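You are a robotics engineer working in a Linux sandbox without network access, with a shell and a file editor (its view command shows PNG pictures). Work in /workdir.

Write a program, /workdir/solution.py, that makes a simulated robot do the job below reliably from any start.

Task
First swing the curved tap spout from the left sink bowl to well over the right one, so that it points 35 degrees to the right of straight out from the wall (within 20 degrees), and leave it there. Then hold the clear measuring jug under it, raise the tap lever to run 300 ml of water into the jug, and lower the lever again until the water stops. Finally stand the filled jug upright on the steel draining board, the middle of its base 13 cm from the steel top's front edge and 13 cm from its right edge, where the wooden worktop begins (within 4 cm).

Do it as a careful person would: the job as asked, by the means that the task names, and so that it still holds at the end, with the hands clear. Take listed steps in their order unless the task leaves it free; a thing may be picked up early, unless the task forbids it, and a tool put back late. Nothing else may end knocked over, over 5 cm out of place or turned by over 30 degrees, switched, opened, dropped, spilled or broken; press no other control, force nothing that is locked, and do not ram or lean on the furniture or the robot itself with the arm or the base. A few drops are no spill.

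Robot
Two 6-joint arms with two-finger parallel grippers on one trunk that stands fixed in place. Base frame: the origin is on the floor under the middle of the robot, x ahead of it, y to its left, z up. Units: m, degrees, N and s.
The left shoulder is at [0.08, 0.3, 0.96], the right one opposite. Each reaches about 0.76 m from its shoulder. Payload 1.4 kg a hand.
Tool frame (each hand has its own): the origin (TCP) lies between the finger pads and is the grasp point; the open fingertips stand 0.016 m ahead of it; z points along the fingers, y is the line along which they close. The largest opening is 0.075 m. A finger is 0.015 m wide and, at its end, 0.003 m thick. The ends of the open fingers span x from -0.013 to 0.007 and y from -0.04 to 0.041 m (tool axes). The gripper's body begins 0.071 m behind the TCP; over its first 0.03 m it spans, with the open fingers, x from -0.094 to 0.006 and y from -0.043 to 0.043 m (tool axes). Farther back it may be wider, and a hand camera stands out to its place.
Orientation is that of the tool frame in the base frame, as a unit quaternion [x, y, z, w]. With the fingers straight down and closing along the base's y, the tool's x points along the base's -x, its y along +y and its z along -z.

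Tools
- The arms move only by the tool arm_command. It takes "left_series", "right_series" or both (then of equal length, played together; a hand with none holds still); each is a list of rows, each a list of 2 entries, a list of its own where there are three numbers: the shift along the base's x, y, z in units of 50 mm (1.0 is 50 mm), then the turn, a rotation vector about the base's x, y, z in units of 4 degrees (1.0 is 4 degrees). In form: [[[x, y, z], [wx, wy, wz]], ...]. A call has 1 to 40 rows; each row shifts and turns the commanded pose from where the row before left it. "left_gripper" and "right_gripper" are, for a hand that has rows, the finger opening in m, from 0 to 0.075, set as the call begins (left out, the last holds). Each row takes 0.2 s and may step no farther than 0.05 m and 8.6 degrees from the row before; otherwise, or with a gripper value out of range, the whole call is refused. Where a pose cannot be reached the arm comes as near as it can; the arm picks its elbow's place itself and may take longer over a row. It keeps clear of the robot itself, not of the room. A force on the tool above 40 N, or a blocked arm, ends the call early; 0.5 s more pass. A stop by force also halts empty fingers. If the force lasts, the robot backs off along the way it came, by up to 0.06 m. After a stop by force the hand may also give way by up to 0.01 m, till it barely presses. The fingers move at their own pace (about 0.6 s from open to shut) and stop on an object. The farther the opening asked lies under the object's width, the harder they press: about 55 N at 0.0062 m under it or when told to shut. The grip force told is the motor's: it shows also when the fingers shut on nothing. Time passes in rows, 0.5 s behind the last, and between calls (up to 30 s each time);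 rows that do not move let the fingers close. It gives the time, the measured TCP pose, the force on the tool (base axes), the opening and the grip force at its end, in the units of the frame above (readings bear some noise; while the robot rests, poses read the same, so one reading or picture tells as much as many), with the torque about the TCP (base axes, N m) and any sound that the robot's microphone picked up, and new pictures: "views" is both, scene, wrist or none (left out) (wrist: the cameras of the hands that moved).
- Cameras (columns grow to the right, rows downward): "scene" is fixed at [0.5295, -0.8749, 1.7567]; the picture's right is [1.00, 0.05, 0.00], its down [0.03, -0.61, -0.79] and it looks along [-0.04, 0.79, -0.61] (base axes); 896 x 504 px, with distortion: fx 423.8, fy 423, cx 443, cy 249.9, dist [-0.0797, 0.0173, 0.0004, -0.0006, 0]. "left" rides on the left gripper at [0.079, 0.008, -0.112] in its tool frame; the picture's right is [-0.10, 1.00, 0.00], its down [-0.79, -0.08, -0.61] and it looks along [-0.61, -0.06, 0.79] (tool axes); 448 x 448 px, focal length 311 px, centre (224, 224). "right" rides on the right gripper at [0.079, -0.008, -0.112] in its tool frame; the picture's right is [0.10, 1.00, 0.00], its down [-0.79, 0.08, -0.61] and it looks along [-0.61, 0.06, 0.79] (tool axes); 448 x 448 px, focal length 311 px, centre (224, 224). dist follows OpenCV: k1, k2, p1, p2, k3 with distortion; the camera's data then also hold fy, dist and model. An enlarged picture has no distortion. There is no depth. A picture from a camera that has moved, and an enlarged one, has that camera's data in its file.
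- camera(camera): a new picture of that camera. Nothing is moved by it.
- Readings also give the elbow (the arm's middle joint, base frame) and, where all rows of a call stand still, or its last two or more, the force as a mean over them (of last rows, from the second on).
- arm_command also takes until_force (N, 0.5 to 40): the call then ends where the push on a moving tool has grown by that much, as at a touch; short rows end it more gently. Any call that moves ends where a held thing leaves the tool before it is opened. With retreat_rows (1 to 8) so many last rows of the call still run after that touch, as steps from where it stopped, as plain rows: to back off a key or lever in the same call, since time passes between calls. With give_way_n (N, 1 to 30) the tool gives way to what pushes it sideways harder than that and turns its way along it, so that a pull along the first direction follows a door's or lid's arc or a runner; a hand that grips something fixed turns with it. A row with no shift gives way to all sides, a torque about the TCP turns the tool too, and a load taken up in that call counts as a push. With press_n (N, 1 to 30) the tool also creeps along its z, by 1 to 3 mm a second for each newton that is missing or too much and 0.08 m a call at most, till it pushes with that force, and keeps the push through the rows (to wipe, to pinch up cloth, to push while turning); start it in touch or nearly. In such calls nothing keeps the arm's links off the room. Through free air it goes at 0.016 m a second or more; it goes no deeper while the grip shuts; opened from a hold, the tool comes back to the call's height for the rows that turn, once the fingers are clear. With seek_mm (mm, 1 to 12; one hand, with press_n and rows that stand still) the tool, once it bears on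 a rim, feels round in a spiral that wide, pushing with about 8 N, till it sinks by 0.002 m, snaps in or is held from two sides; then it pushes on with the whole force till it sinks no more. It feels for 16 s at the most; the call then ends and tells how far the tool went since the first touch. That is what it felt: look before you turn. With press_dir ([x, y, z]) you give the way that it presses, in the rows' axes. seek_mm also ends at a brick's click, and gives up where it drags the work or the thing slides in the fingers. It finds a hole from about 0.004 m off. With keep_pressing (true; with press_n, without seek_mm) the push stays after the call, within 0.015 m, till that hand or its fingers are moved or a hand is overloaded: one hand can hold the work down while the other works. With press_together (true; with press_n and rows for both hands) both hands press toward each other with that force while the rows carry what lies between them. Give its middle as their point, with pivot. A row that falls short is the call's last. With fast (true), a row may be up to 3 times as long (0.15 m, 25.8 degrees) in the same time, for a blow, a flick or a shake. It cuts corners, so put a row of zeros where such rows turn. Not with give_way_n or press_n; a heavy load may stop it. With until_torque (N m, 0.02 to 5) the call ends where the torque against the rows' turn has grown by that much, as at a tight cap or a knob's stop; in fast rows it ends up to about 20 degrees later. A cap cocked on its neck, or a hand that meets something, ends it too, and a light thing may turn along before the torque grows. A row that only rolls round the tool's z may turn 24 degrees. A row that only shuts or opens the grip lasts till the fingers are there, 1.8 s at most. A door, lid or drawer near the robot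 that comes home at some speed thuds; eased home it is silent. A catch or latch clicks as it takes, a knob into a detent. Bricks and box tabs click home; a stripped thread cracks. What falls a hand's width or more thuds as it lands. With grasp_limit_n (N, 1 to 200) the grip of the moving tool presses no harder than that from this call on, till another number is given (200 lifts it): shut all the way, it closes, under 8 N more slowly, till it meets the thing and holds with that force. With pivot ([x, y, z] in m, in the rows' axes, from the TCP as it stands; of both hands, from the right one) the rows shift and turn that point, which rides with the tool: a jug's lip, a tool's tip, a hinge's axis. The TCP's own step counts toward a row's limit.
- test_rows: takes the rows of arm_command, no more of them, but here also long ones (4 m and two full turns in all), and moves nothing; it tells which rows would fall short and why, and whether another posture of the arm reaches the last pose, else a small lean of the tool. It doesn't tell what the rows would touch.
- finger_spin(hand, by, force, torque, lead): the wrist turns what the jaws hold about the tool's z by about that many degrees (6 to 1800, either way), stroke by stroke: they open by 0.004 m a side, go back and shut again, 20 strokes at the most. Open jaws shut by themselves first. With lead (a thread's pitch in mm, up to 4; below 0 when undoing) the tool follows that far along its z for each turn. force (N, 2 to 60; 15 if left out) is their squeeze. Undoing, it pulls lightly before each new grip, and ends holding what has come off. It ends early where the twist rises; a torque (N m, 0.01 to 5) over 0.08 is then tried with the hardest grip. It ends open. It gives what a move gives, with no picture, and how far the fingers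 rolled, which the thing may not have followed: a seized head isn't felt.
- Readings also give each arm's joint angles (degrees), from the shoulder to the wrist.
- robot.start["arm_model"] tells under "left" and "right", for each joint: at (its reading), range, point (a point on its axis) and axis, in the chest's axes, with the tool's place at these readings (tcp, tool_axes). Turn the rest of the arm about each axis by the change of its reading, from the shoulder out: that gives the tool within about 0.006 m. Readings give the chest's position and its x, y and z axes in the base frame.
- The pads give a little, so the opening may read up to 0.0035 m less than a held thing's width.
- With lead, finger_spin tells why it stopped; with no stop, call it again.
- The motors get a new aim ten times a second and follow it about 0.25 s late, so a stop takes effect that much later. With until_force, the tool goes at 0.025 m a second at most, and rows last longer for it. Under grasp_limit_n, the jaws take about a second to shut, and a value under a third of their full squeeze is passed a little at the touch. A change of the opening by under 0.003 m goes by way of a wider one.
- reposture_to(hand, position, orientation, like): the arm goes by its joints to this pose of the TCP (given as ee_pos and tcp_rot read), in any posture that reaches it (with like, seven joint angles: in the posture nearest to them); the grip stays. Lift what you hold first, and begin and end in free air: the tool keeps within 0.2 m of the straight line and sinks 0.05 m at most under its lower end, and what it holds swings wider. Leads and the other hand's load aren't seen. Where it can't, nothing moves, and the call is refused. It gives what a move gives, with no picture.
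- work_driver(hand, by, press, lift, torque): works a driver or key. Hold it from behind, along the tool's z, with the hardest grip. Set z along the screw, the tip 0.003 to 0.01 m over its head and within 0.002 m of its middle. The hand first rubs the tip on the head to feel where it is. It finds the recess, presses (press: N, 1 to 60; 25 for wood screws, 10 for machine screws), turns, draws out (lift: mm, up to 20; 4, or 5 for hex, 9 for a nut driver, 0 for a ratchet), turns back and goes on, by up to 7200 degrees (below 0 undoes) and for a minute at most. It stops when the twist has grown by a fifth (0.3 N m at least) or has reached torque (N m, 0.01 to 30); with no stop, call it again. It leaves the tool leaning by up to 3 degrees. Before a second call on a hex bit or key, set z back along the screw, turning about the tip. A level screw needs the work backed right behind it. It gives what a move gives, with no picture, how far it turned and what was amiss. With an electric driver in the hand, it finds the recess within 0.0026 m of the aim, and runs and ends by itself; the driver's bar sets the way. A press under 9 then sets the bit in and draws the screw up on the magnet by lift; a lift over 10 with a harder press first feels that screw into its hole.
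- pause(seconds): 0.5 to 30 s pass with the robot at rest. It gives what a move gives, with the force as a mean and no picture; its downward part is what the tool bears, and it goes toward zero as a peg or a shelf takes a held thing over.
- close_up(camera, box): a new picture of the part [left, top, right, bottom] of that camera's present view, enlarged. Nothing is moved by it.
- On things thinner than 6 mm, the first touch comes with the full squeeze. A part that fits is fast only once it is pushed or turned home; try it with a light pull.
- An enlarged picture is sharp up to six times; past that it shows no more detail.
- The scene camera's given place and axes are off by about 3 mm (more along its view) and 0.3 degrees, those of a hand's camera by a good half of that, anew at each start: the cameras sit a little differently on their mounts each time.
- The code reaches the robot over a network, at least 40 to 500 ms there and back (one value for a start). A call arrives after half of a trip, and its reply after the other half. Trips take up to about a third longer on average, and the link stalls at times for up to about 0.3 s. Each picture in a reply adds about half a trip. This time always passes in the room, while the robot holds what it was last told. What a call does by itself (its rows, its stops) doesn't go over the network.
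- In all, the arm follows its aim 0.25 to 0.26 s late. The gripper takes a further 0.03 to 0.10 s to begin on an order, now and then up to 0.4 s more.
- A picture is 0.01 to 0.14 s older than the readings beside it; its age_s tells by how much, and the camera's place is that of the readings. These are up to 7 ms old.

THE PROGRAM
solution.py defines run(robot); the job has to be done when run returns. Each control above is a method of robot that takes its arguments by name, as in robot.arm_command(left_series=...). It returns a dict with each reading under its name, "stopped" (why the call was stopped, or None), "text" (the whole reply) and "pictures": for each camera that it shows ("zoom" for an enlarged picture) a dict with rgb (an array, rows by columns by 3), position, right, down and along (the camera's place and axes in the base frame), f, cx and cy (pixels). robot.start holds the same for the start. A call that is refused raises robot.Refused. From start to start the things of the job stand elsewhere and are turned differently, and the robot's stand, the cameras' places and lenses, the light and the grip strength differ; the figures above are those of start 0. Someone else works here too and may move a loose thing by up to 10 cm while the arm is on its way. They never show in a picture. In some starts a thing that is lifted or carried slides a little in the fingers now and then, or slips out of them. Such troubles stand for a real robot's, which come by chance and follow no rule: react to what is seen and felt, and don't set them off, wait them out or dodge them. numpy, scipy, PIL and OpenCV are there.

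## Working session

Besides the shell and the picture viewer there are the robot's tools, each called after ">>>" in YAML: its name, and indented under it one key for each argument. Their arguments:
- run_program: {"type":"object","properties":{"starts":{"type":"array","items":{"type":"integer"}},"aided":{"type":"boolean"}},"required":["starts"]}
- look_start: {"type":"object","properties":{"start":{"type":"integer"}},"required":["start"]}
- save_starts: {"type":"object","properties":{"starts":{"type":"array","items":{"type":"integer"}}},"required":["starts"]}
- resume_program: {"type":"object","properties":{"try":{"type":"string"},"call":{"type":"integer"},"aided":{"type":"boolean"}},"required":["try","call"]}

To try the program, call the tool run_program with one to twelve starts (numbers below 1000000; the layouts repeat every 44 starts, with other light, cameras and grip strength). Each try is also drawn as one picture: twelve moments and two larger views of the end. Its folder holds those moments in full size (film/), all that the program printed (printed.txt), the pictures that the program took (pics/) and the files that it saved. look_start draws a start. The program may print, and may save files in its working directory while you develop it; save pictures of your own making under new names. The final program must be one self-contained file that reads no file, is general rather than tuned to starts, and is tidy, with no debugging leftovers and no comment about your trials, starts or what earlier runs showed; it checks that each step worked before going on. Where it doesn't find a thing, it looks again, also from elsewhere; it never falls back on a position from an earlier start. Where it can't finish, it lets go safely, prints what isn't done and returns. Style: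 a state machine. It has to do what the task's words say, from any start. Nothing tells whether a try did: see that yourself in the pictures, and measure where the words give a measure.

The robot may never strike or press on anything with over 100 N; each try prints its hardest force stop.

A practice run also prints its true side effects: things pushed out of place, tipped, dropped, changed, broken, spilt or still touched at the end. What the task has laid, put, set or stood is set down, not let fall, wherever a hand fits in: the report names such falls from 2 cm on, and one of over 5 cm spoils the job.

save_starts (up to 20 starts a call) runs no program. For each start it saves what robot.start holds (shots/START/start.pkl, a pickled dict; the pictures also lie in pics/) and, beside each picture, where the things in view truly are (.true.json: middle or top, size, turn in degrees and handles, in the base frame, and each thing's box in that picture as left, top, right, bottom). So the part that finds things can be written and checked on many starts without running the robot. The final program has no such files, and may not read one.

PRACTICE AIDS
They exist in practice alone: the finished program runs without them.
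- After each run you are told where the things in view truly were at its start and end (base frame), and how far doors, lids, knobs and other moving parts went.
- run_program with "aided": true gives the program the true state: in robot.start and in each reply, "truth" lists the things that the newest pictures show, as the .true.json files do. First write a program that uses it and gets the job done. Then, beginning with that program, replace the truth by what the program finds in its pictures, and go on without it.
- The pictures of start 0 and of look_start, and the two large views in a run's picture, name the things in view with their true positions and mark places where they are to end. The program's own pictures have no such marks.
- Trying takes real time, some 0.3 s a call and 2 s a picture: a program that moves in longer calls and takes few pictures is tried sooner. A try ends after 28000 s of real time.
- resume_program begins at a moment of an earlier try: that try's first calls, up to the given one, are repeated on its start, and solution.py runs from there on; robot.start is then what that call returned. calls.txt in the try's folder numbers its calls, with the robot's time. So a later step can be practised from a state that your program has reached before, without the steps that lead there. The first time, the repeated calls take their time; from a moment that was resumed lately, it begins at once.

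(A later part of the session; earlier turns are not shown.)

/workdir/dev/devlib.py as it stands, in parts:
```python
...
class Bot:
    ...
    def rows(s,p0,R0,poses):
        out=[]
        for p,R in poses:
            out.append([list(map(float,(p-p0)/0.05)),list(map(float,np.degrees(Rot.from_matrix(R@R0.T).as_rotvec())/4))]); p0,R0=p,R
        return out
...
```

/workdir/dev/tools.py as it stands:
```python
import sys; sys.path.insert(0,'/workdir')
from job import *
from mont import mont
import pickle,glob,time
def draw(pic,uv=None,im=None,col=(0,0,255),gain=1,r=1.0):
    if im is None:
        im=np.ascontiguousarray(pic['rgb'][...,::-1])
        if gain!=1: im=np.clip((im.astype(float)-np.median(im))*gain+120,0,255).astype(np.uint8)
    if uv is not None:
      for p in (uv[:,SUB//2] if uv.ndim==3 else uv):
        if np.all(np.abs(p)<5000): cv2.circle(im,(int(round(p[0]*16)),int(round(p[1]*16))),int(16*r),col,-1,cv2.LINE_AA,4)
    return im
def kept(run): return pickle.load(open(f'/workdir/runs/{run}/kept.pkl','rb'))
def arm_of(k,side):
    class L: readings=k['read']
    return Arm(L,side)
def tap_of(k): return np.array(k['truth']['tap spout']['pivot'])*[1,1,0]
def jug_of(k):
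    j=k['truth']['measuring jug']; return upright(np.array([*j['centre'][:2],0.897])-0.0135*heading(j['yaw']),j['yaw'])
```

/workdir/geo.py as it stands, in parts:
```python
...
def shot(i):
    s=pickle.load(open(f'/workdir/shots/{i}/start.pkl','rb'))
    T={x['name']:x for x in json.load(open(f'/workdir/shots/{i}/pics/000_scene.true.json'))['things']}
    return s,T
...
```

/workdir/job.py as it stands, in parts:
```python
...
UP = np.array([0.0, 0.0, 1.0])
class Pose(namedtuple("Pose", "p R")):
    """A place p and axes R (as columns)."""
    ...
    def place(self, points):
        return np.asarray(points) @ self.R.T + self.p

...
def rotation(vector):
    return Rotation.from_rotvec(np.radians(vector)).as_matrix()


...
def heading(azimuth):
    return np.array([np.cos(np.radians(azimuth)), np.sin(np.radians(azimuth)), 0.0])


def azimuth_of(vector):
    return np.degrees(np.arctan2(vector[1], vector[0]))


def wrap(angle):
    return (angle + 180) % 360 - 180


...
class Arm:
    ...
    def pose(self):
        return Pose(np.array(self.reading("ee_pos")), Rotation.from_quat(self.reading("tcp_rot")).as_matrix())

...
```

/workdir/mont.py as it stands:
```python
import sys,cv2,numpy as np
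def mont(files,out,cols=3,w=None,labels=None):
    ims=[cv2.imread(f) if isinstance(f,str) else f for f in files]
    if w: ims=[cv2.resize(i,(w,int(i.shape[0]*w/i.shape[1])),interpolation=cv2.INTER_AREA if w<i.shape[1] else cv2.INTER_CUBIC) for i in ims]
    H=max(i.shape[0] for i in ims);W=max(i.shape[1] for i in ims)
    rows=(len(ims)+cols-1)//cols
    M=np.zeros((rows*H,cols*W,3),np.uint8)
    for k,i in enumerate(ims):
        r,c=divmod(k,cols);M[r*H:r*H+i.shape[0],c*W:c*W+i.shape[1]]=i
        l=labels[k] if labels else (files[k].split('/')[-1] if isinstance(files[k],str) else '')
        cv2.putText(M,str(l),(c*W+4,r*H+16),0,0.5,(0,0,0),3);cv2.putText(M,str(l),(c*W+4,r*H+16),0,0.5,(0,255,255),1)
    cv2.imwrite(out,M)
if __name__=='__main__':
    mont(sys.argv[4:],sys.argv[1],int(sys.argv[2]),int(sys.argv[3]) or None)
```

```bash
cd /workdir && cat dev/tapm.py; cat t14.py; python3 - <<'E'
import sys; sys.path.insert(0,'dev')
from tools import *
K=kept('013_start4')
print(len(K)); print([k['tag'] for k in K][:60])
K=kept('013_start6')
print(len(K)); print([k['tag'] for k in K][:60])
print(K[-1]['truth'])
E
```

```text
from tools import *
FINGER=np.array([[0.008,0,0.017],[0.008,0.004,0.017],[-0.013,0,0.017],[0.007,0.026,-0.056],[0.007,0,-0.07],[0.007,0.026,-0.07],[-0.09,0,-0.07]])
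def wrist_view(pic,a):
    v=View(pic)
    for pts in [(FINGER+[0,a.gap/2,0])*[1,s,1] for s in(1,-1)]+[[[x,y,z] for x,z in((0.007,-0.062),(0.007,-0.12)) for y in(-.1,.1)]]:
        cv2.fillConvexPoly(v.hidden,cv2.convexHull(v.pixels(a.pose.place(pts)).astype(np.int32)),1)
    v.hidden=cv2.dilate(v.hidden,np.ones((7,7),np.uint8)); return v
X,Y=np.eye(3)[:2]
TP=dict(r=0.011,R=0.07,zc=1.183,zo=1.15,ro=0.012,rb=0.022,zb=0.99,rk=0.02,yk=0.075,ys=0.046,rp=0.0045,yp=0.059,zp=1.035,zk=0.96,gx=0.16,gz=1.15)
def tap(p,ang,eye,parts=False):
    out=-heading(ang); n=np.cross(UP,out); t=np.radians(np.linspace(0,180,19)); t=np.r_[0,t]
    radial=np.outer(np.cos(t),-out)+np.outer(np.sin(t),UP)
    c=p['R']*(out+radial)+p['zc']*UP; c[0,2]=p['zb']+0.012
    L=[split(l,26) for l in tube(c,p['r']*radial,p['r']*n,eye)]
    o=2*p['R']*out
    L+=[split(l,2) for l in tube(o+np.outer([p['zc']-0.005,p['zo']],UP),p['ro']*X,p['ro']*Y,eye)]
    a=azimuth_of(eye-o); L+=[split(ring(p['ro'],p['zo'],a-80,a+80)+o,3)]
    L+=[split(l,5) for l in tube(np.outer([0.91,p['zb']],UP),p['rb']*X,p['rb']*Y,eye)]
    a=azimuth_of(eye); L+=[split(ring(p['rb'],p['zb'],a-80,a+80),4)]
    L+=[split(l,4) for l in tube(np.outer([0.025,p['yk']],Y)+p['zk']*UP,p['rk']*UP,p['rk']*X,eye)]
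    for y in p['yk'],p['ys']:
        e=eye-p['zk']*UP; a=np.degrees(np.arctan2(e[2],e[0])); L+=[split(ring(p['rk'],y,a-75,a+75)[:,[0,2,1]]+p['zk']*UP,4)]
    L+=[split(l,5) for l in tube(np.outer([0.985,p['zp']],UP)+p['yp']*Y,p['rp']*X,p['rp']*Y,eye)]
    L+=[split([[0,p['yp']-.003,p['zp']],[0,p['yp']+.003,p['zp']]],1)]
    return np.concatenate(L)
WP=dict(wx=0.168,p0=-0.024,pp=0.132,gx=0.162,gz=1.175,gy=-0.68,mx=0.16,mz=1.52,bx=0.157,fx=-0.4765,ry=-0.6805)
def wall(p):
    L=[split([[p['wx'],y,0.92],[p['wx'],y,1.5]],14) for y in p['p0']+p['pp']*np.arange(-8,6)]
    L+=[split([[p['gx'],p['gy'],p['gz']],[p['gx'],0.7,p['gz']]],50)]
    L+=[split([[p['mx'],-1.0,p['mz']],[p['mx'],0.7,p['mz']]],30)]
    L+=[split([[p['bx'],-1.0,0.9],[p['bx'],0.7,0.9]],40),split([[p['fx'],-1.0,0.9],[p['fx'],0.7,0.9]],40),split([[-0.47,p['ry'],0.9],[0.14,p['ry'],0.9]],20)]
    L+=[split(rounded_box(-0.357,0.028,-0.333,-0.018,0.08,0.898),40),split(rounded_box(-0.362,0.02,0.02,0.34,0.08,0.898),40)]
    return np.concatenate(L)
def kitchen(eye,ang=-45,tp=TP,wp=WP): return np.r_[wall(wp),tap(tp,ang,eye)]
def near(v,P,m=60):
    uv=v.pixels(P[:,2]); return np.all((uv>-m)&(uv<v.size+m),1)&(((P[:,2]-v.camera.p)@v.camera.R[:,2])>0.03)
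def square_up(v,spread=4.0):
    g=v.tone.mean(-1); gx,gy=cv2.Sobel(g,cv2.CV_32F,1,0),cv2.Sobel(g,cv2.CV_32F,0,1)
    a,b,m=[cv2.GaussianBlur(t,(0,0),3) for t in(gx*gx-gy*gy,2*gx*gy,gx*gx+gy*gy)]
    good=(np.hypot(a,b)>0.85*m)&(m>2*np.median(m))&(cv2.dilate(v.hidden,np.ones((11,11),np.uint8))==0)
    r,c=[t[::8] for t in np.nonzero(good)]; th=0.5*np.arctan2(b[r,c],a[r,c])
    ray=np.c_[(np.c_[c,r]-v.centre)/v.focal,np.ones(len(c))]; n=np.cross(ray,np.c_[-np.sin(th),np.cos(th),0*th]); n=(n/np.linalg.norm(n,axis=1,keepdims=True))@v.camera.R.T
    rng=np.random.default_rng(0); best=np.zeros((1,3))
    for w,tol in((spread*1.3,2.0),(1.5,1.2),(0.5,0.8),(0.2,0.8)):
        tr=best[rng.integers(len(best),size=600)]+w*rng.standard_normal((600,3))
        d=n@Rotation.from_rotvec(np.radians(tr)).as_matrix()[:,:,1:]
        s=(1/(1+(d/np.radians(tol))**2)).sum(1); s=np.sqrt(s).sum(1)
        best=tr[np.argsort(-s)[:10]]
    return best[0]
def locate(v,o,tcp,ang=-45,mode=1):
    sp=np.array([.015]*3+[3.5]*3); P=kitchen(v.camera.p-o,ang)+o
    if mode==0: x=search(v,P[near(v,P)],tcp,sp)
    else:
        rot=square_up(v); M=nudge(np.r_[0,0,0,rot],tcp); Q=M.place(P)
        y=search(v,Q[near(v,Q)],tcp,np.array([.017]*3+[0.6]*3),rounds=(5,3,2),tries=3000); x=np.r_[y[:3],np.degrees(Rotation.from_matrix(rotation(y[3:])@M.R).as_rotvec())]
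    keep=near(v,nudge(x,tcp).place(P),10); W=wall(WP)
    def at(x):
        M=nudge(x,tcp); return v.pixels(M.place(np.r_[W,tap(TP,ang,M.inverse().place(v.camera.p)-o)][keep]+o))
    x,q=fit(v,at,x,sp,(10,4),np.zeros(6)); return x,q,at(x)
from t12 import *
import t12
from geo import shot
for i in range(44):
    s,T=shot(i); D.append((f's{i}',dict(tag='scene',pic=s['pictures']['scene'],truth=T)))
BW=dict(rx0=-0.357,rx1=0.028,ry0=-0.333,ry1=-0.018,lx0=-0.362,lx1=0.02,ly0=0.02,ly1=0.34,cr=0.08,bz=0.9)
def model(m,eye,ang):
    L=[split([[m['wx'],y,0.92],[m['wx'],y,1.5]],14) for y in m['p0']+m['pp']*np.arange(-8,6)]
    L+=[split([[m['gx'],-0.68,m['gz']],[m['gx'],0.7,m['gz']]],50),split([[m['mx'],-1.0,m['mz']],[m['mx'],0.7,m['mz']]],30)]
    L+=[split([[m['bx'],-1.0,m['bz']],[m['bx'],0.7,m['bz']]],40),split([[m['fx'],-1.0,0.9],[m['fx'],0.7,0.9]],40),split([[-0.47,m['ry'],0.9],[0.14,m['ry'],0.9]],20)]
    L+=[split(rounded_box(m['rx0'],m['rx1'],m['ry0'],m['ry1'],m['cr'],0.897),40),split(rounded_box(m['lx0'],m['lx1'],m['ly0'],m['ly1'],m['cr'],0.897),40)]
    return np.r_[np.concatenate(L),tap(m,ang,eye)]
KEYS='wx p0 pp gx gz mx mz bx bz fx ry rx0 rx1 ry0 ry1 lx0 lx1 ly0 ly1 cr r R zc zo rb zb rk yk ys rp yp zp zk'.split()
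def lin(args):
    i,x,m,refit=args; v,o,c,ang,sp=setup(i)
    if x is None: x=np.zeros(6); refit=True
    eye=nudge(x,c).inverse().place(v.camera.p)-o; P=model(m,eye,ang)+o; keep=near(v,nudge(x,c).place(P),0); P=P[keep]
    at=lambda x,P=P:v.pixels(nudge(x,c).place(P))
    if refit: x,_=fit(v,at,x,sp,(16,5) if D[i][1]['tag']=='spout' else (6,),np.zeros(6),tries=600)
    uv=at(x); n=normals(uv)[:,2]; R=6 if D[i][1]['tag']=='spout' else 3; E=edge_profiles(v,uv,12,1.0); q=E[:,12].sum()/max(1,v.shows(uv)[:,2].sum()); E=E[:,12-R-1:12+R+2]
    k=1+np.argmax(E[:,1:-1],1); r=np.arange(len(E)); a,b,cc=E[r,k-1],E[r,k],E[r,k+1]; ok=(b>0.1)&(b>=a)&(b>=cc)
    d=k-R-1+0.5*(a-cc)/np.minimum(a-2*b+cc,-1e-6)
    Jx=np.array([((at(x+e)-uv)[:,2]*n).sum(-1)*100 for e in np.diag(sp/100)]).T
    Jm=np.array([((at(x,(model({**m,key:m[key]+1e-4},eye,ang)+o)[keep])-uv)[:,2]*n).sum(-1)*1e4 for key in KEYS]).T
    s=2.5 if R==6 else 1.0
    return x,q,sp,d[ok]/s,Jx[ok]/s,Jm[ok]/s,b[ok]
if __name__=='__main__':
  X,tp,wp,_=pickle.load(open('dev/k12.pkl','rb')); m={**tp,**BW,**wp,'ro':0.0105}; X=list(X)+[None]*44
  if os.path.exists('dev/k14.pkl'): X,m,_=pickle.load(open('dev/k14.pkl','rb'))
  with Pool(2) as pool:
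    for it in range(int(sys.argv[1])):
        res=pool.map(lin,[(i,X[i],m,it%2==1) for i in range(len(D))]); dm=np.zeros(len(KEYS)); dx=[np.zeros(6) for r in res]
        for _ in range(6):
            H=np.eye(len(KEYS))/0.004**2; g=np.zeros(len(KEYS)); keepers=[]
            for (x,q,sp,d,Jx,Jm,b),e in zip(res,dx):
                w=b/(1+((d-Jx@e-Jm@dm)/0.7)**2)*0.6
                A=np.linalg.inv(Jx.T*w@Jx+np.eye(6)); B=Jx.T*w@Jm; u=Jx.T*w@d-x/sp
                H+=Jm.T*w@Jm-B.T@A@B; g+=Jm.T*w@d-B.T@A@u; keepers.append((A,B,u))
            dm=np.linalg.solve(H,g); dx=[A@(u-B@dm) for A,B,u in keepers]
        X=[r[0]+e*r[2] for r,e in zip(res,dx)]; Q=np.array([r[1] for r in res])
        for key,d in zip(KEYS,dm): m[key]+=d
        pickle.dump((X,m,Q),open('dev/k14.pkl','wb'))
        S=np.array([x for x,(r,k) in zip(X,D) if k['tag']=='scene']); print(it,Q.mean().round(4),S.mean(0).round(4),S.std(0).round(4),flush=True)
    print({k:round(float(m[k]),4) for k in KEYS})
36
['scene', 'spout', 'spout', 'board', 'above rim', 'pinched', 'pinched zoom', 'lifted', 'turned', 'board', 'before handle', 'at handle', 'gripped', 'gripped zoom', 'lifted', 'under', 'under settled', 'under settled zoom', 'before lever', 'at lever', 'filled', 'calm', 'filled', 'calm', 'filled', 'calm', 'filled', 'calm', 'over', 'above goal', 'above goal zoom', 'down', 'open', 'back', 'end', 'end zoom']
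30
['scene', 'spout', 'spout', 'board', 'before handle', 'at handle', 'gripped', 'gripped zoom', 'lifted', 'under', 'under settled', 'under settled zoom', 'before lever', 'at lever', 'filled', 'calm', 'filled', 'calm', 'filled', 'calm', 'filled', 'calm', 'over', 'above goal', 'above goal zoom', 'down', 'open', 'back', 'end', 'end zoom']
{'tap spout': {'name': 'tap spout', 'centre': [0.747, 0.098, 1.173], 'handles': [[0.692, 0.061, 1.234]], 'moves': 'turns', 'axis': [0.0, 0.0, 1.0], 'pivot': [0.79, 0.128, 0.99], 'now': 34.3, 'shut_open': [35.0, -45.0]}, 'measuring jug': {'name': 'measuring jug', 'centre': [0.418, -0.427, 0.969], 'size': [0.173, 0.12, 0.145], 'yaw': -172.0, 'tilt': 0, 'foot_top_z': [0.897, 1.042], 'handles': [[0.338, -0.437, 0.977]]}, 'steel draining board': {'name': 'steel draining board', 'top': [0.515, -0.37, 0.897], 'size': [0.28, 0.32], 'yaw': -90.0}, 'power button': {'name': 'power button', 'centre': [0.331, -0.564, 0.79], 'handles': [[0.329, -0.564, 0.79]], 'moves': 'slides', 'axis': [1.0, 0.0, 0.0], 'now': -0.0, 'shut_open': [0.0, 0.002]}, 'tap mixer knob': {'name': 'tap mixer knob', 'centre': [0.79, 0.193, 0.96], 'handles': [[0.79, 0.193, 0.96]], 'moves': 'turns', 'axis': [0.0, -1.0, 0.0], 'pivot': [0.79, 0.18, 0.96], 'now': -1.0, 'shut_open': [0.0, 60.0]}, 'tap lever': {'name': 'tap lever', 'centre': [0.791, 0.187, 1.007], 'handles': [[0.791, 0.187, 1.019]], 'moves': 'turns', 'axis': [-1.0, 0.0, 0.02], 'pivot': [0.79, 0.187, 0.96], 'now': -0.0, 'shut_open': [0.0, 32.0]}, 'wire drying rack': {'name': 'wire drying rack', 'centre': [0.675, 0.653, 0.907], 'size': [0.293, 0.46, 0.021], 'yaw': -90.0, 'tilt': 0, 'foot_top_z': [0.897, 0.917]}, 'left sink door': {'name': 'left sink door', 'centre': [0.344, 0.416, 0.503], 'handles': [[0.301, 0.245, 0.781]],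 'moves': 'turns', 'axis': [0.0, 0.0, -1.0], 'pivot': [0.336, 0.693, 0.0], 'now': 0.0, 'shut_open': [0.0, 105.0]}, 'dish soap bottle': {'name': 'dish soap bottle', 'centre': [0.895, 0.124, 0.984], 'size': [0.064, 0.049, 0.174], 'yaw': -52.0, 'tilt': 0, 'foot_top_z': [0.897, 1.071]}, 'bottle cap': {'name': 'bottle cap', 'centre': [0.895, 0.124, 1.064], 'size': [0.029, 0.029, 0.021], 'yaw': -52.0, 'tilt': 0, 'foot_top_z': [1.053, 1.074]}, 'scouring sponge': {'name': 'scouring sponge', 'centre': [0.857, -0.247, 0.924], 'corners': [[0.888, -0.289, 0.905], [0.886, -0.204, 0.933], [0.825, -0.206, 0.914], [0.828, -0.291, 0.933]], 'top_z': 0.945}, 'sponge cloth': {'name': 'sponge cloth', 'centre': [0.797, -0.271, 0.899], 'corners': [[0.891, -0.365, 0.9], [0.891, -0.176, 0.9], [0.702, -0.177, 0.891], [0.701, -0.365, 0.9]], 'top_z': 0.9}}
```

View /workdir/start0/pics/000_scene.png

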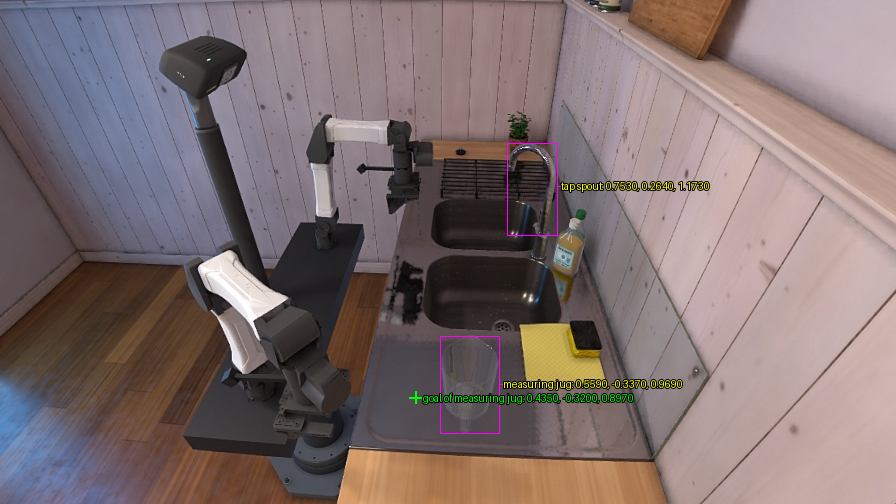

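```bash
cd /workdir && python3 - <<'E'
import sys; sys.path.insert(0,'dev')
from tools import *
K=kept('013_start6')
sel=[k for k in K if k['tag'] in('before handle','at handle','gripped','lifted','under settled','before lever','at lever','over','above goal','down','back','end')]
mont([draw(k['pic']) for k in sel],'v/a.png',4,400,[k['tag'] for k in sel])
sel=[k for k in K if k['tag'] in('filled','calm')]
sel=sel[0::2]+sel[1::2]
mont([draw(k['pic']) for k in sel],'v/b.png',4,448,[k['tag'] for k in sel])
print(sel[-1]['pic']['rgb'].shape)
E
```

```text
(448, 448, 3)
```

View /workdir/v/a.png

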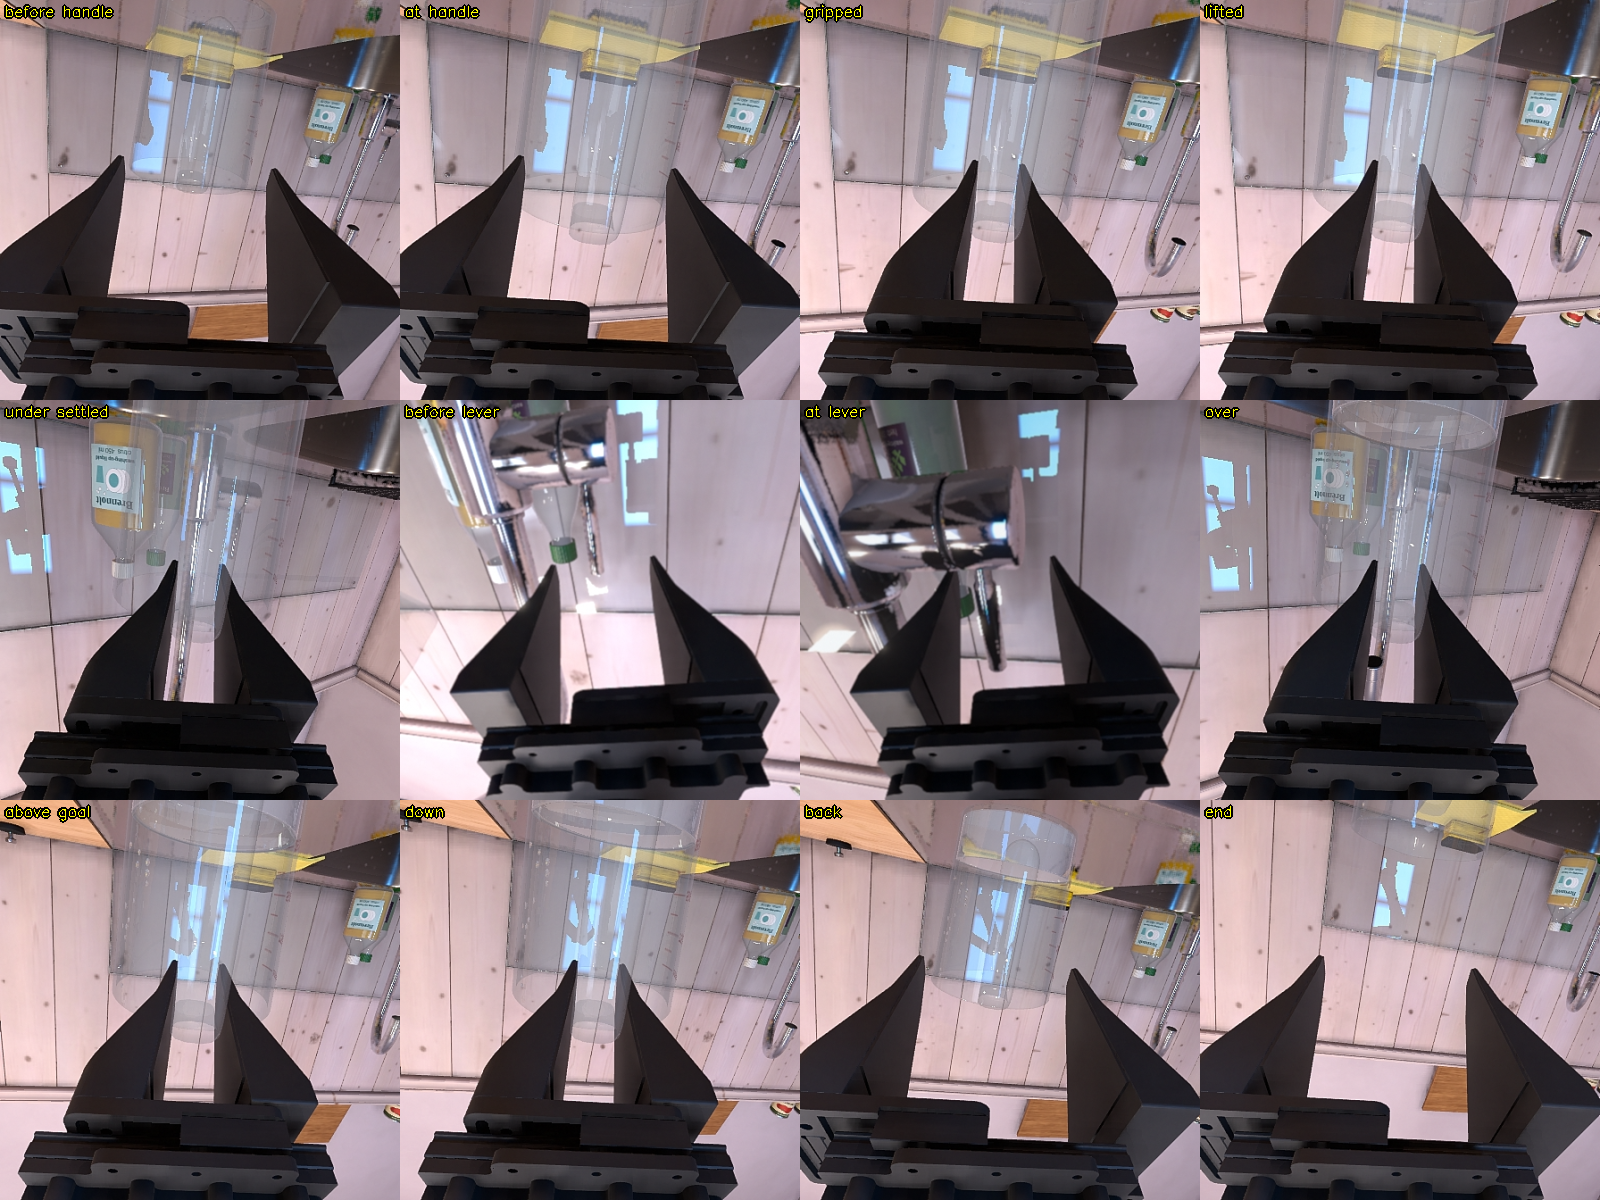

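View /workdir/v/b.png

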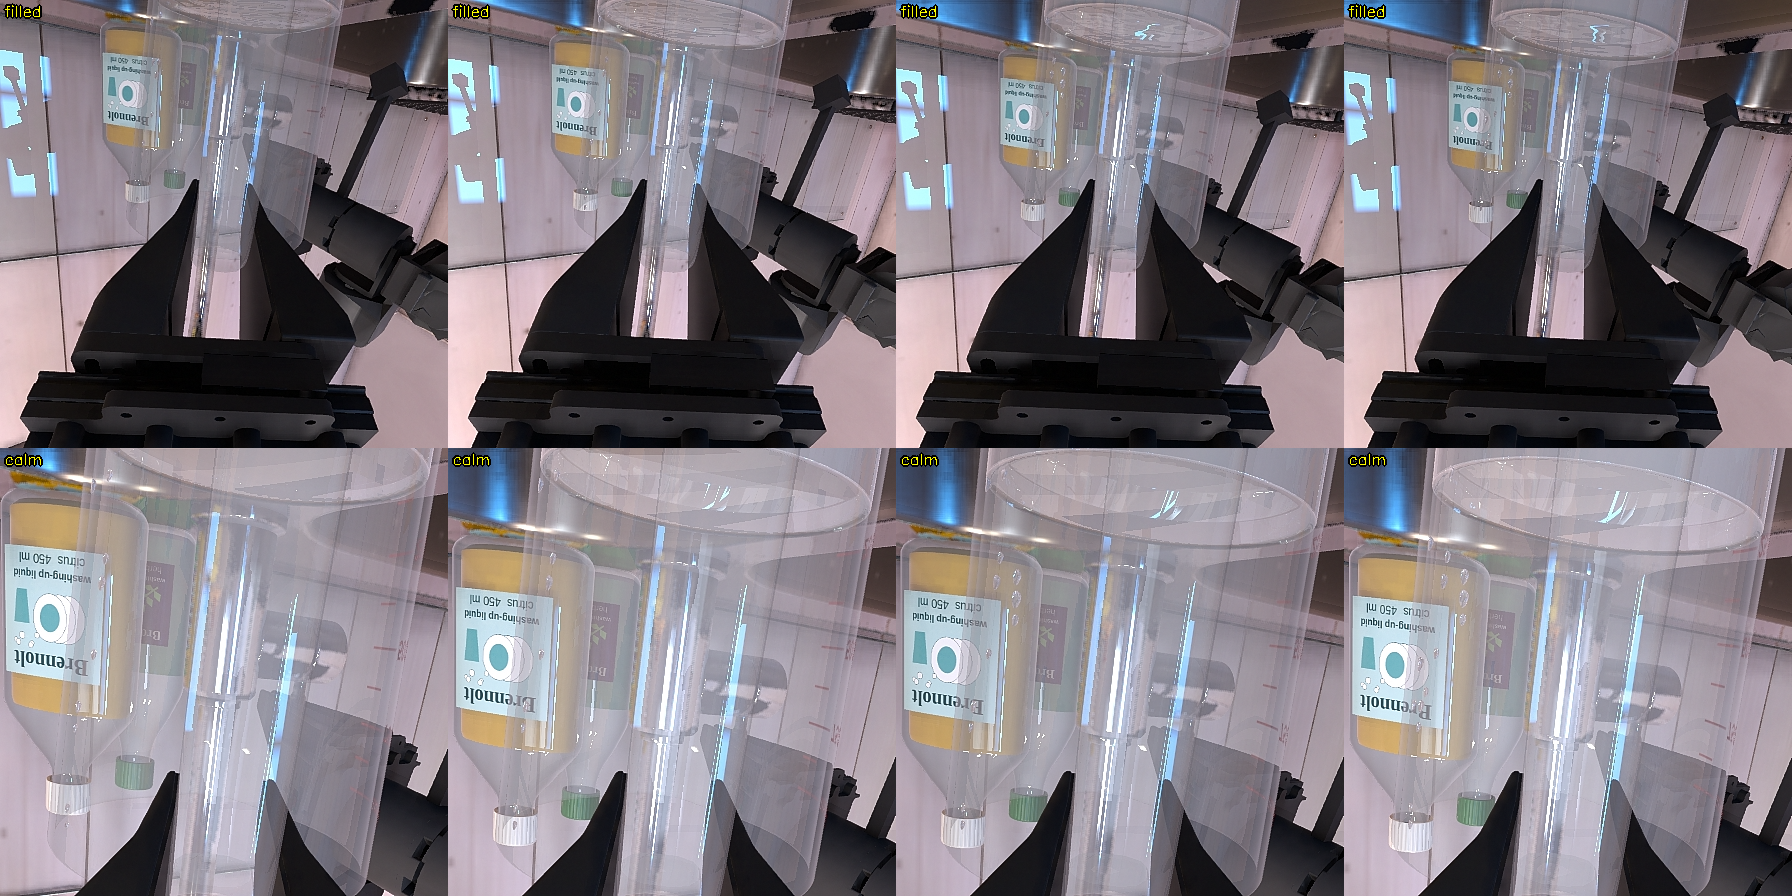

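```bash
cd /workdir && cp -r src src_v1 && cp job.py job_v1.py && cat > src/20_arm.py <<'E'
# ---------------------------------------------------------------- the arms

MOUNT = {"left": np.array([0.06, 0.3, 0.96]), "right": np.array([0.06, -0.3, 0.96])}
SHOULDER, UPPER_ARM, FOREARM, WRIST, ELBOW_BEND = 0.02, 0.264, 0.2522, 0.074, 13.74
TCP_FROM_WRIST = np.array([0.0438, 0.0, 0.1664])
JOINT_LOW = np.array([-148.0, -60.0, 18.0, -88.0, -88.0, -118.0])
JOINT_HIGH = np.array([148.0, 118.0, 170.0, 88.0, 88.0, 118.0])
JOINT_STIFFNESS = np.array([80.0, 80.0, 80.0, 40.0, 10.0, 10.0])  # N m per radian
WIDE_OPEN = 0.075


def joints_for(pose):
    """The joint angles for a pose that is given from the arm's mount; beyond reach, those of the stretched arm."""
    wrist = pose.place(-TCP_FROM_WRIST)
    yaw = azimuth_of(wrist)
    out, side, z = heading(yaw), heading(yaw + 90), pose.R[:, 2]
    lean = np.arctan2(z @ out, z[2]) % (2 * np.pi)
    r, h = wrist @ out - WRIST * np.sin(lean) - SHOULDER, wrist[2] - WRIST * np.cos(lean)
    bend = np.arccos(np.clip((r * r + h * h - UPPER_ARM**2 - FOREARM**2) / (2 * UPPER_ARM * FOREARM), -1, 1))
    lift = np.degrees(np.arctan2(r, h) - np.arctan2(FOREARM * np.sin(bend), UPPER_ARM + FOREARM * np.cos(bend)))
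    elbow = np.degrees(bend) + ELBOW_BEND
    x = out * np.cos(lean) - UP * np.sin(lean)
    roll = np.degrees(np.arctan2(pose.R[:, 0] @ np.cross(z, x), pose.R[:, 0] @ x))
    return np.array([yaw, lift, elbow, wrap(np.degrees(lean) - lift - elbow), np.degrees(np.arcsin(z @ side)), roll])


def chain(q):
    """The tool's pose from the arm's mount, and its shift (m) and turn (radians) for a radian of each joint, as rows."""
    out, side = heading(q[0]), heading(q[0] + 90)
    leans = np.radians([q[1], q[1] + q[2] - ELBOW_BEND, q[1] + q[2] + q[3]])
    links = np.outer(np.sin(leans), out) + np.outer(np.cos(leans), UP)
    points = np.cumsum([0 * UP, SHOULDER * out, *(links.T * [UPPER_ARM, FOREARM, WRIST]).T, 0 * UP], axis=0)
    x = np.cross(side, links[2])
    R = np.c_[x, side, links[2]] @ rotation([-q[4], 0, 0]) @ rotation([0, 0, q[5]])
    tool, axes = Pose(points[-1] + R @ TCP_FROM_WRIST, R), np.array([UP, side, side, side, -x, R[:, 2]])
    return tool, np.c_[np.cross(axes, tool.p - points), axes]
E
sed -n 1,3p runs/013_start6/log.txt; python3 - <<'E'
import sys; sys.path.insert(0,'/workdir')
from geo import shot
import numpy as np, collections
print(collections.Counter(round(shot(i)[1]['tap spout']['pivot'][1],3) for i in range(44)))
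s,T=shot(0)
for j in s['arm_model']['right']['joints'] if 'joints' in s['arm_model']['right'] else s['arm_model']['right']: print(j)
for i in range(44):
    s,T=shot(i); j=T.get('measuring jug',{}); y0=T['tap spout']['pivot'][1]
    print(i,y0,np.round(np.array(j.get('centre',[0,0,0]))-[.79,y0,0],2)[:2],j.get('yaw'),np.round(np.array(s['pictures']['scene']['position'])-[.79,y0,0],2),np.round(s['left_ee_pos'],2),np.round(s['right_ee_pos'],2))
E
```

```text
    scene jug [0.531, -0.336, 0.969] yaw -167.0 tilt 0 foot 0.897 spout -45.0 mixer knob 0.0 lever 0.0
#1 t=3.6 raise_hands/swing l at=[0.39  0.3   1.158] err=[ 1  0 -2] rot=[-0.1  0.6 -0.1] F=[2.9, -1.7, 4.8] gap=0.0749  
#2 t=7.1 raise_hands/swing r at=[ 0.389 -0.3    1.157] err=[-1  0 -3] rot=[-0.   0.5  0.3] F=[0.5, -0.7, -1.1] gap=0.0752  
Counter({0.128: 19, 0.328: 10, 0.077: 8, 0.228: 5, 0.178: 1, -0.173: 1})
at
range
point
axis
slides
tcp
tool_axes
0 0.228 [-0.23 -0.57] -93.0 [-0.26 -1.1   1.76] [0.31 0.3  1.03] [ 0.24 -0.46  1.03]
1 0.328 [-0.32 -0.53] 77.0 [-0.66 -0.95  1.94] [0.31 0.3  1.03] [ 0.24 -0.46  1.03]
2 0.077 [-0.26 -0.58] 136.0 [-0.73 -1.1   2.11] [0.31 0.3  1.03] [ 0.24 -0.46  1.03]
3 0.077 [-0.29 -0.54] 50.0 [-0.51 -1.03  1.73] [0.31 0.3  1.03] [ 0.24 -0.46  1.03]
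4 0.077 [-0.38 -0.55] -124.0 [0.12 0.31 1.92] [0.31 0.3  1.03] [ 0.24 -0.46  1.04]
5 0.077 [-0.35 -0.5 ] 137.0 [-0.3  -0.82  1.98] [0.31 0.3  1.03] [ 0.24 -0.46  1.03]
6 0.128 [-0.26 -0.46] -167.0 [-0.54 -0.87  1.89] [0.5  0.3  0.88] [ 0.24 -0.46  1.03]
7 0.128 [-0.34 -0.53] -150.0 [-0.62 -0.99  1.73] [0.31 0.3  1.03] [ 0.24 -0.46  1.03]
8 0.128 [-0.31 -0.39] 174.0 [-0.13  0.4   1.92] [0.31 0.3  1.03] [ 0.24 -0.46  1.04]
9 0.128 [-0.34 -0.5 ] 36.0 [-0.34 -0.87  1.94] [0.31 0.3  1.03] [ 0.24 -0.46  1.03]
10 0.128 [-0.3  -0.54] -4.0 [-0.39 -0.97  1.84] [0.31 0.3  1.03] [ 0.24 -0.46  1.03]
11 0.128 [-0.22 -0.45] 83.0 [-0.63 -0.75  1.96] [0.31 0.3  1.03] [ 0.24 -0.46  1.03]
12 0.328 [-0.41 -0.5 ] 99.0 [-0.79  0.08  2.  ] [0.31 0.3  1.03] [ 0.24 -0.47  1.04]
13 0.128 [-0.31 -0.54] 67.0 [-0.48 -1.05  1.71] [0.31 0.3  1.03] [ 0.24 -0.46  1.03]
14 0.128 [-0.21 -0.5 ] 144.0 [-0.36 -0.89  1.92] [0.3  0.3  1.03] [ 0.24 -0.46  1.03]
15 0.328 [-0.39 -0.54] -110.0 [-0.24  0.54  1.69] [0.31 0.3  1.03] [ 0.23 -0.46  1.03]
16 0.128 [-0.19 -0.59] -8.0 [-0.6  -1.56  2.27] [0.32 0.3  1.03] [ 0.24 -0.46  1.03]
17 0.128 [-0.24 -0.55] 180.0 [0.01 0.28 1.97] [0.31 0.3  1.03] [ 0.24 -0.46  1.03]
18 0.128 [-0.34 -0.53] -169.0 [-0.31 -1.12  2.19] [0.31 0.3  1.03] [ 0.24 -0.46  1.03]
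19 0.228 [-0.3  -0.61] -17.0 [-0.6  -0.92  1.9 ] [0.31 0.3  1.03] [ 0.24 -0.46  1.04]
20 0.128 [-0.29 -0.44] -140.0 [-0.38 -0.97  1.84] [0.31 0.3  1.03] [ 0.24 -0.46  1.03]
21 0.128 [-0.18 -0.61] -8.0 [0.08 0.2  1.95] [0.31 0.3  1.03] [ 0.24 -0.46  1.03]
22 0.228 [-0.26 -0.41] 32.0 [-0.79  0.14  1.91] [0.31 0.3  1.03] [ 0.24 -0.46  1.03]
23 0.328 [-0.22 -0.59] -95.0 [-0.02  0.32  1.9 ] [0.31 0.3  1.03] [ 0.23 -0.46  1.03]
24 0.128 [-0.24 -0.47] 75.0 [-0.53 -1.02  2.24] [0.31 0.3  1.03] [ 0.24 -0.46  1.03]
25 0.128 [-0.37 -0.57] -11.0 [-0.86 -1.19  1.95] [0.31 0.3  1.03] [ 0.24 -0.46  1.03]
26 0.128 [-0.21 -0.44] 75.0 [-0.52 -1.06  1.67] [0.31 0.3  1.03] [ 0.24 -0.46  1.03]
27 0.328 [-0.31 -0.52] 77.0 [-0.61 -1.09  1.82] [0.31 0.3  1.03] [ 0.24 -0.46  1.03]
28 0.077 [-0.2  -0.52] -140.0 [-0.78 -0.96  2.2 ] [0.31 0.3  1.03] [ 0.24 -0.46  1.03]
29 0.228 [-0.26 -0.47] 145.0 [-0.22 -1.02  1.86] [0.31 0.3  1.03] [ 0.24 -0.46  1.03]
30 0.128 [-0.38 -0.57] 161.0 [-0.29 -1.07  2.23] [0.31 0.3  1.03] [ 0.24 -0.46  1.03]
31 0.328 [-0.29 -0.47] 36.0 [-0.73  0.07  2.01] [0.31 0.3  1.03] [ 0.24 -0.47  1.03]
32 0.077 [-0.25 -0.48] -69.0 [-0.26 -1.21  2.1 ] [0.3  0.3  1.03] [ 0.24 -0.46  1.03]
33 0.328 [-0.34 -0.44] -76.0 [-0.75 -1.02  2.29] [0.31 0.3  1.03] [ 0.24 -0.46  1.03]
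34 0.128 [-0.34 -0.59] 98.0 [-0.65 -1.18  2.06] [0.31 0.3  1.03] [ 0.24 -0.46  1.03]
35 0.328 [-0.21 -0.5 ] 28.0 [-0.77 -1.14  2.22] [0.31 0.3  1.03] [ 0.23 -0.46  1.03]
36 0.178 [-0.21 -0.6 ] 33.0 [-0.24 -0.92  1.93] [0.31 0.3  1.03] [ 0.24 -0.46  1.03]
37 0.228 [-0.3  -0.44] -38.0 [-0.8   0.15  1.9 ] [0.31 0.3  1.03] [ 0.24 -0.47  1.03]
38 0.128 [-0.39 -0.55] -173.0 [-0.37 -1.3   2.  ] [0.31 0.3  1.03] [ 0.24 -0.46  1.03]
39 0.328 [-0.35 -0.44] 102.0 [-0.79 -0.03  2.02] [0.31 0.3  1.03] [ 0.24 -0.46  1.03]
40 0.077 [-0.21 -0.4 ] 90.0 [-0.71 -0.86  1.82] [0.31 0.3  1.03] [ 0.24 -0.46  1.03]
41 0.328 [-0.22 -0.5 ] 141.0 [-0.09  0.49  1.73] [0.31 0.3  1.03] [ 0.24 -0.47  1.03]
42 0.077 [-0.34 -0.43] 17.0 [-0.37 -0.86  1.94] [0.5  0.3  0.89] [ 0.24 -0.46  1.04]
43 -0.173 [-0.22 -0.42] -174.0 [-0.54 -0.76  2.03] [0.24 0.46 1.04] [ 0.5  -0.3   0.87]
```

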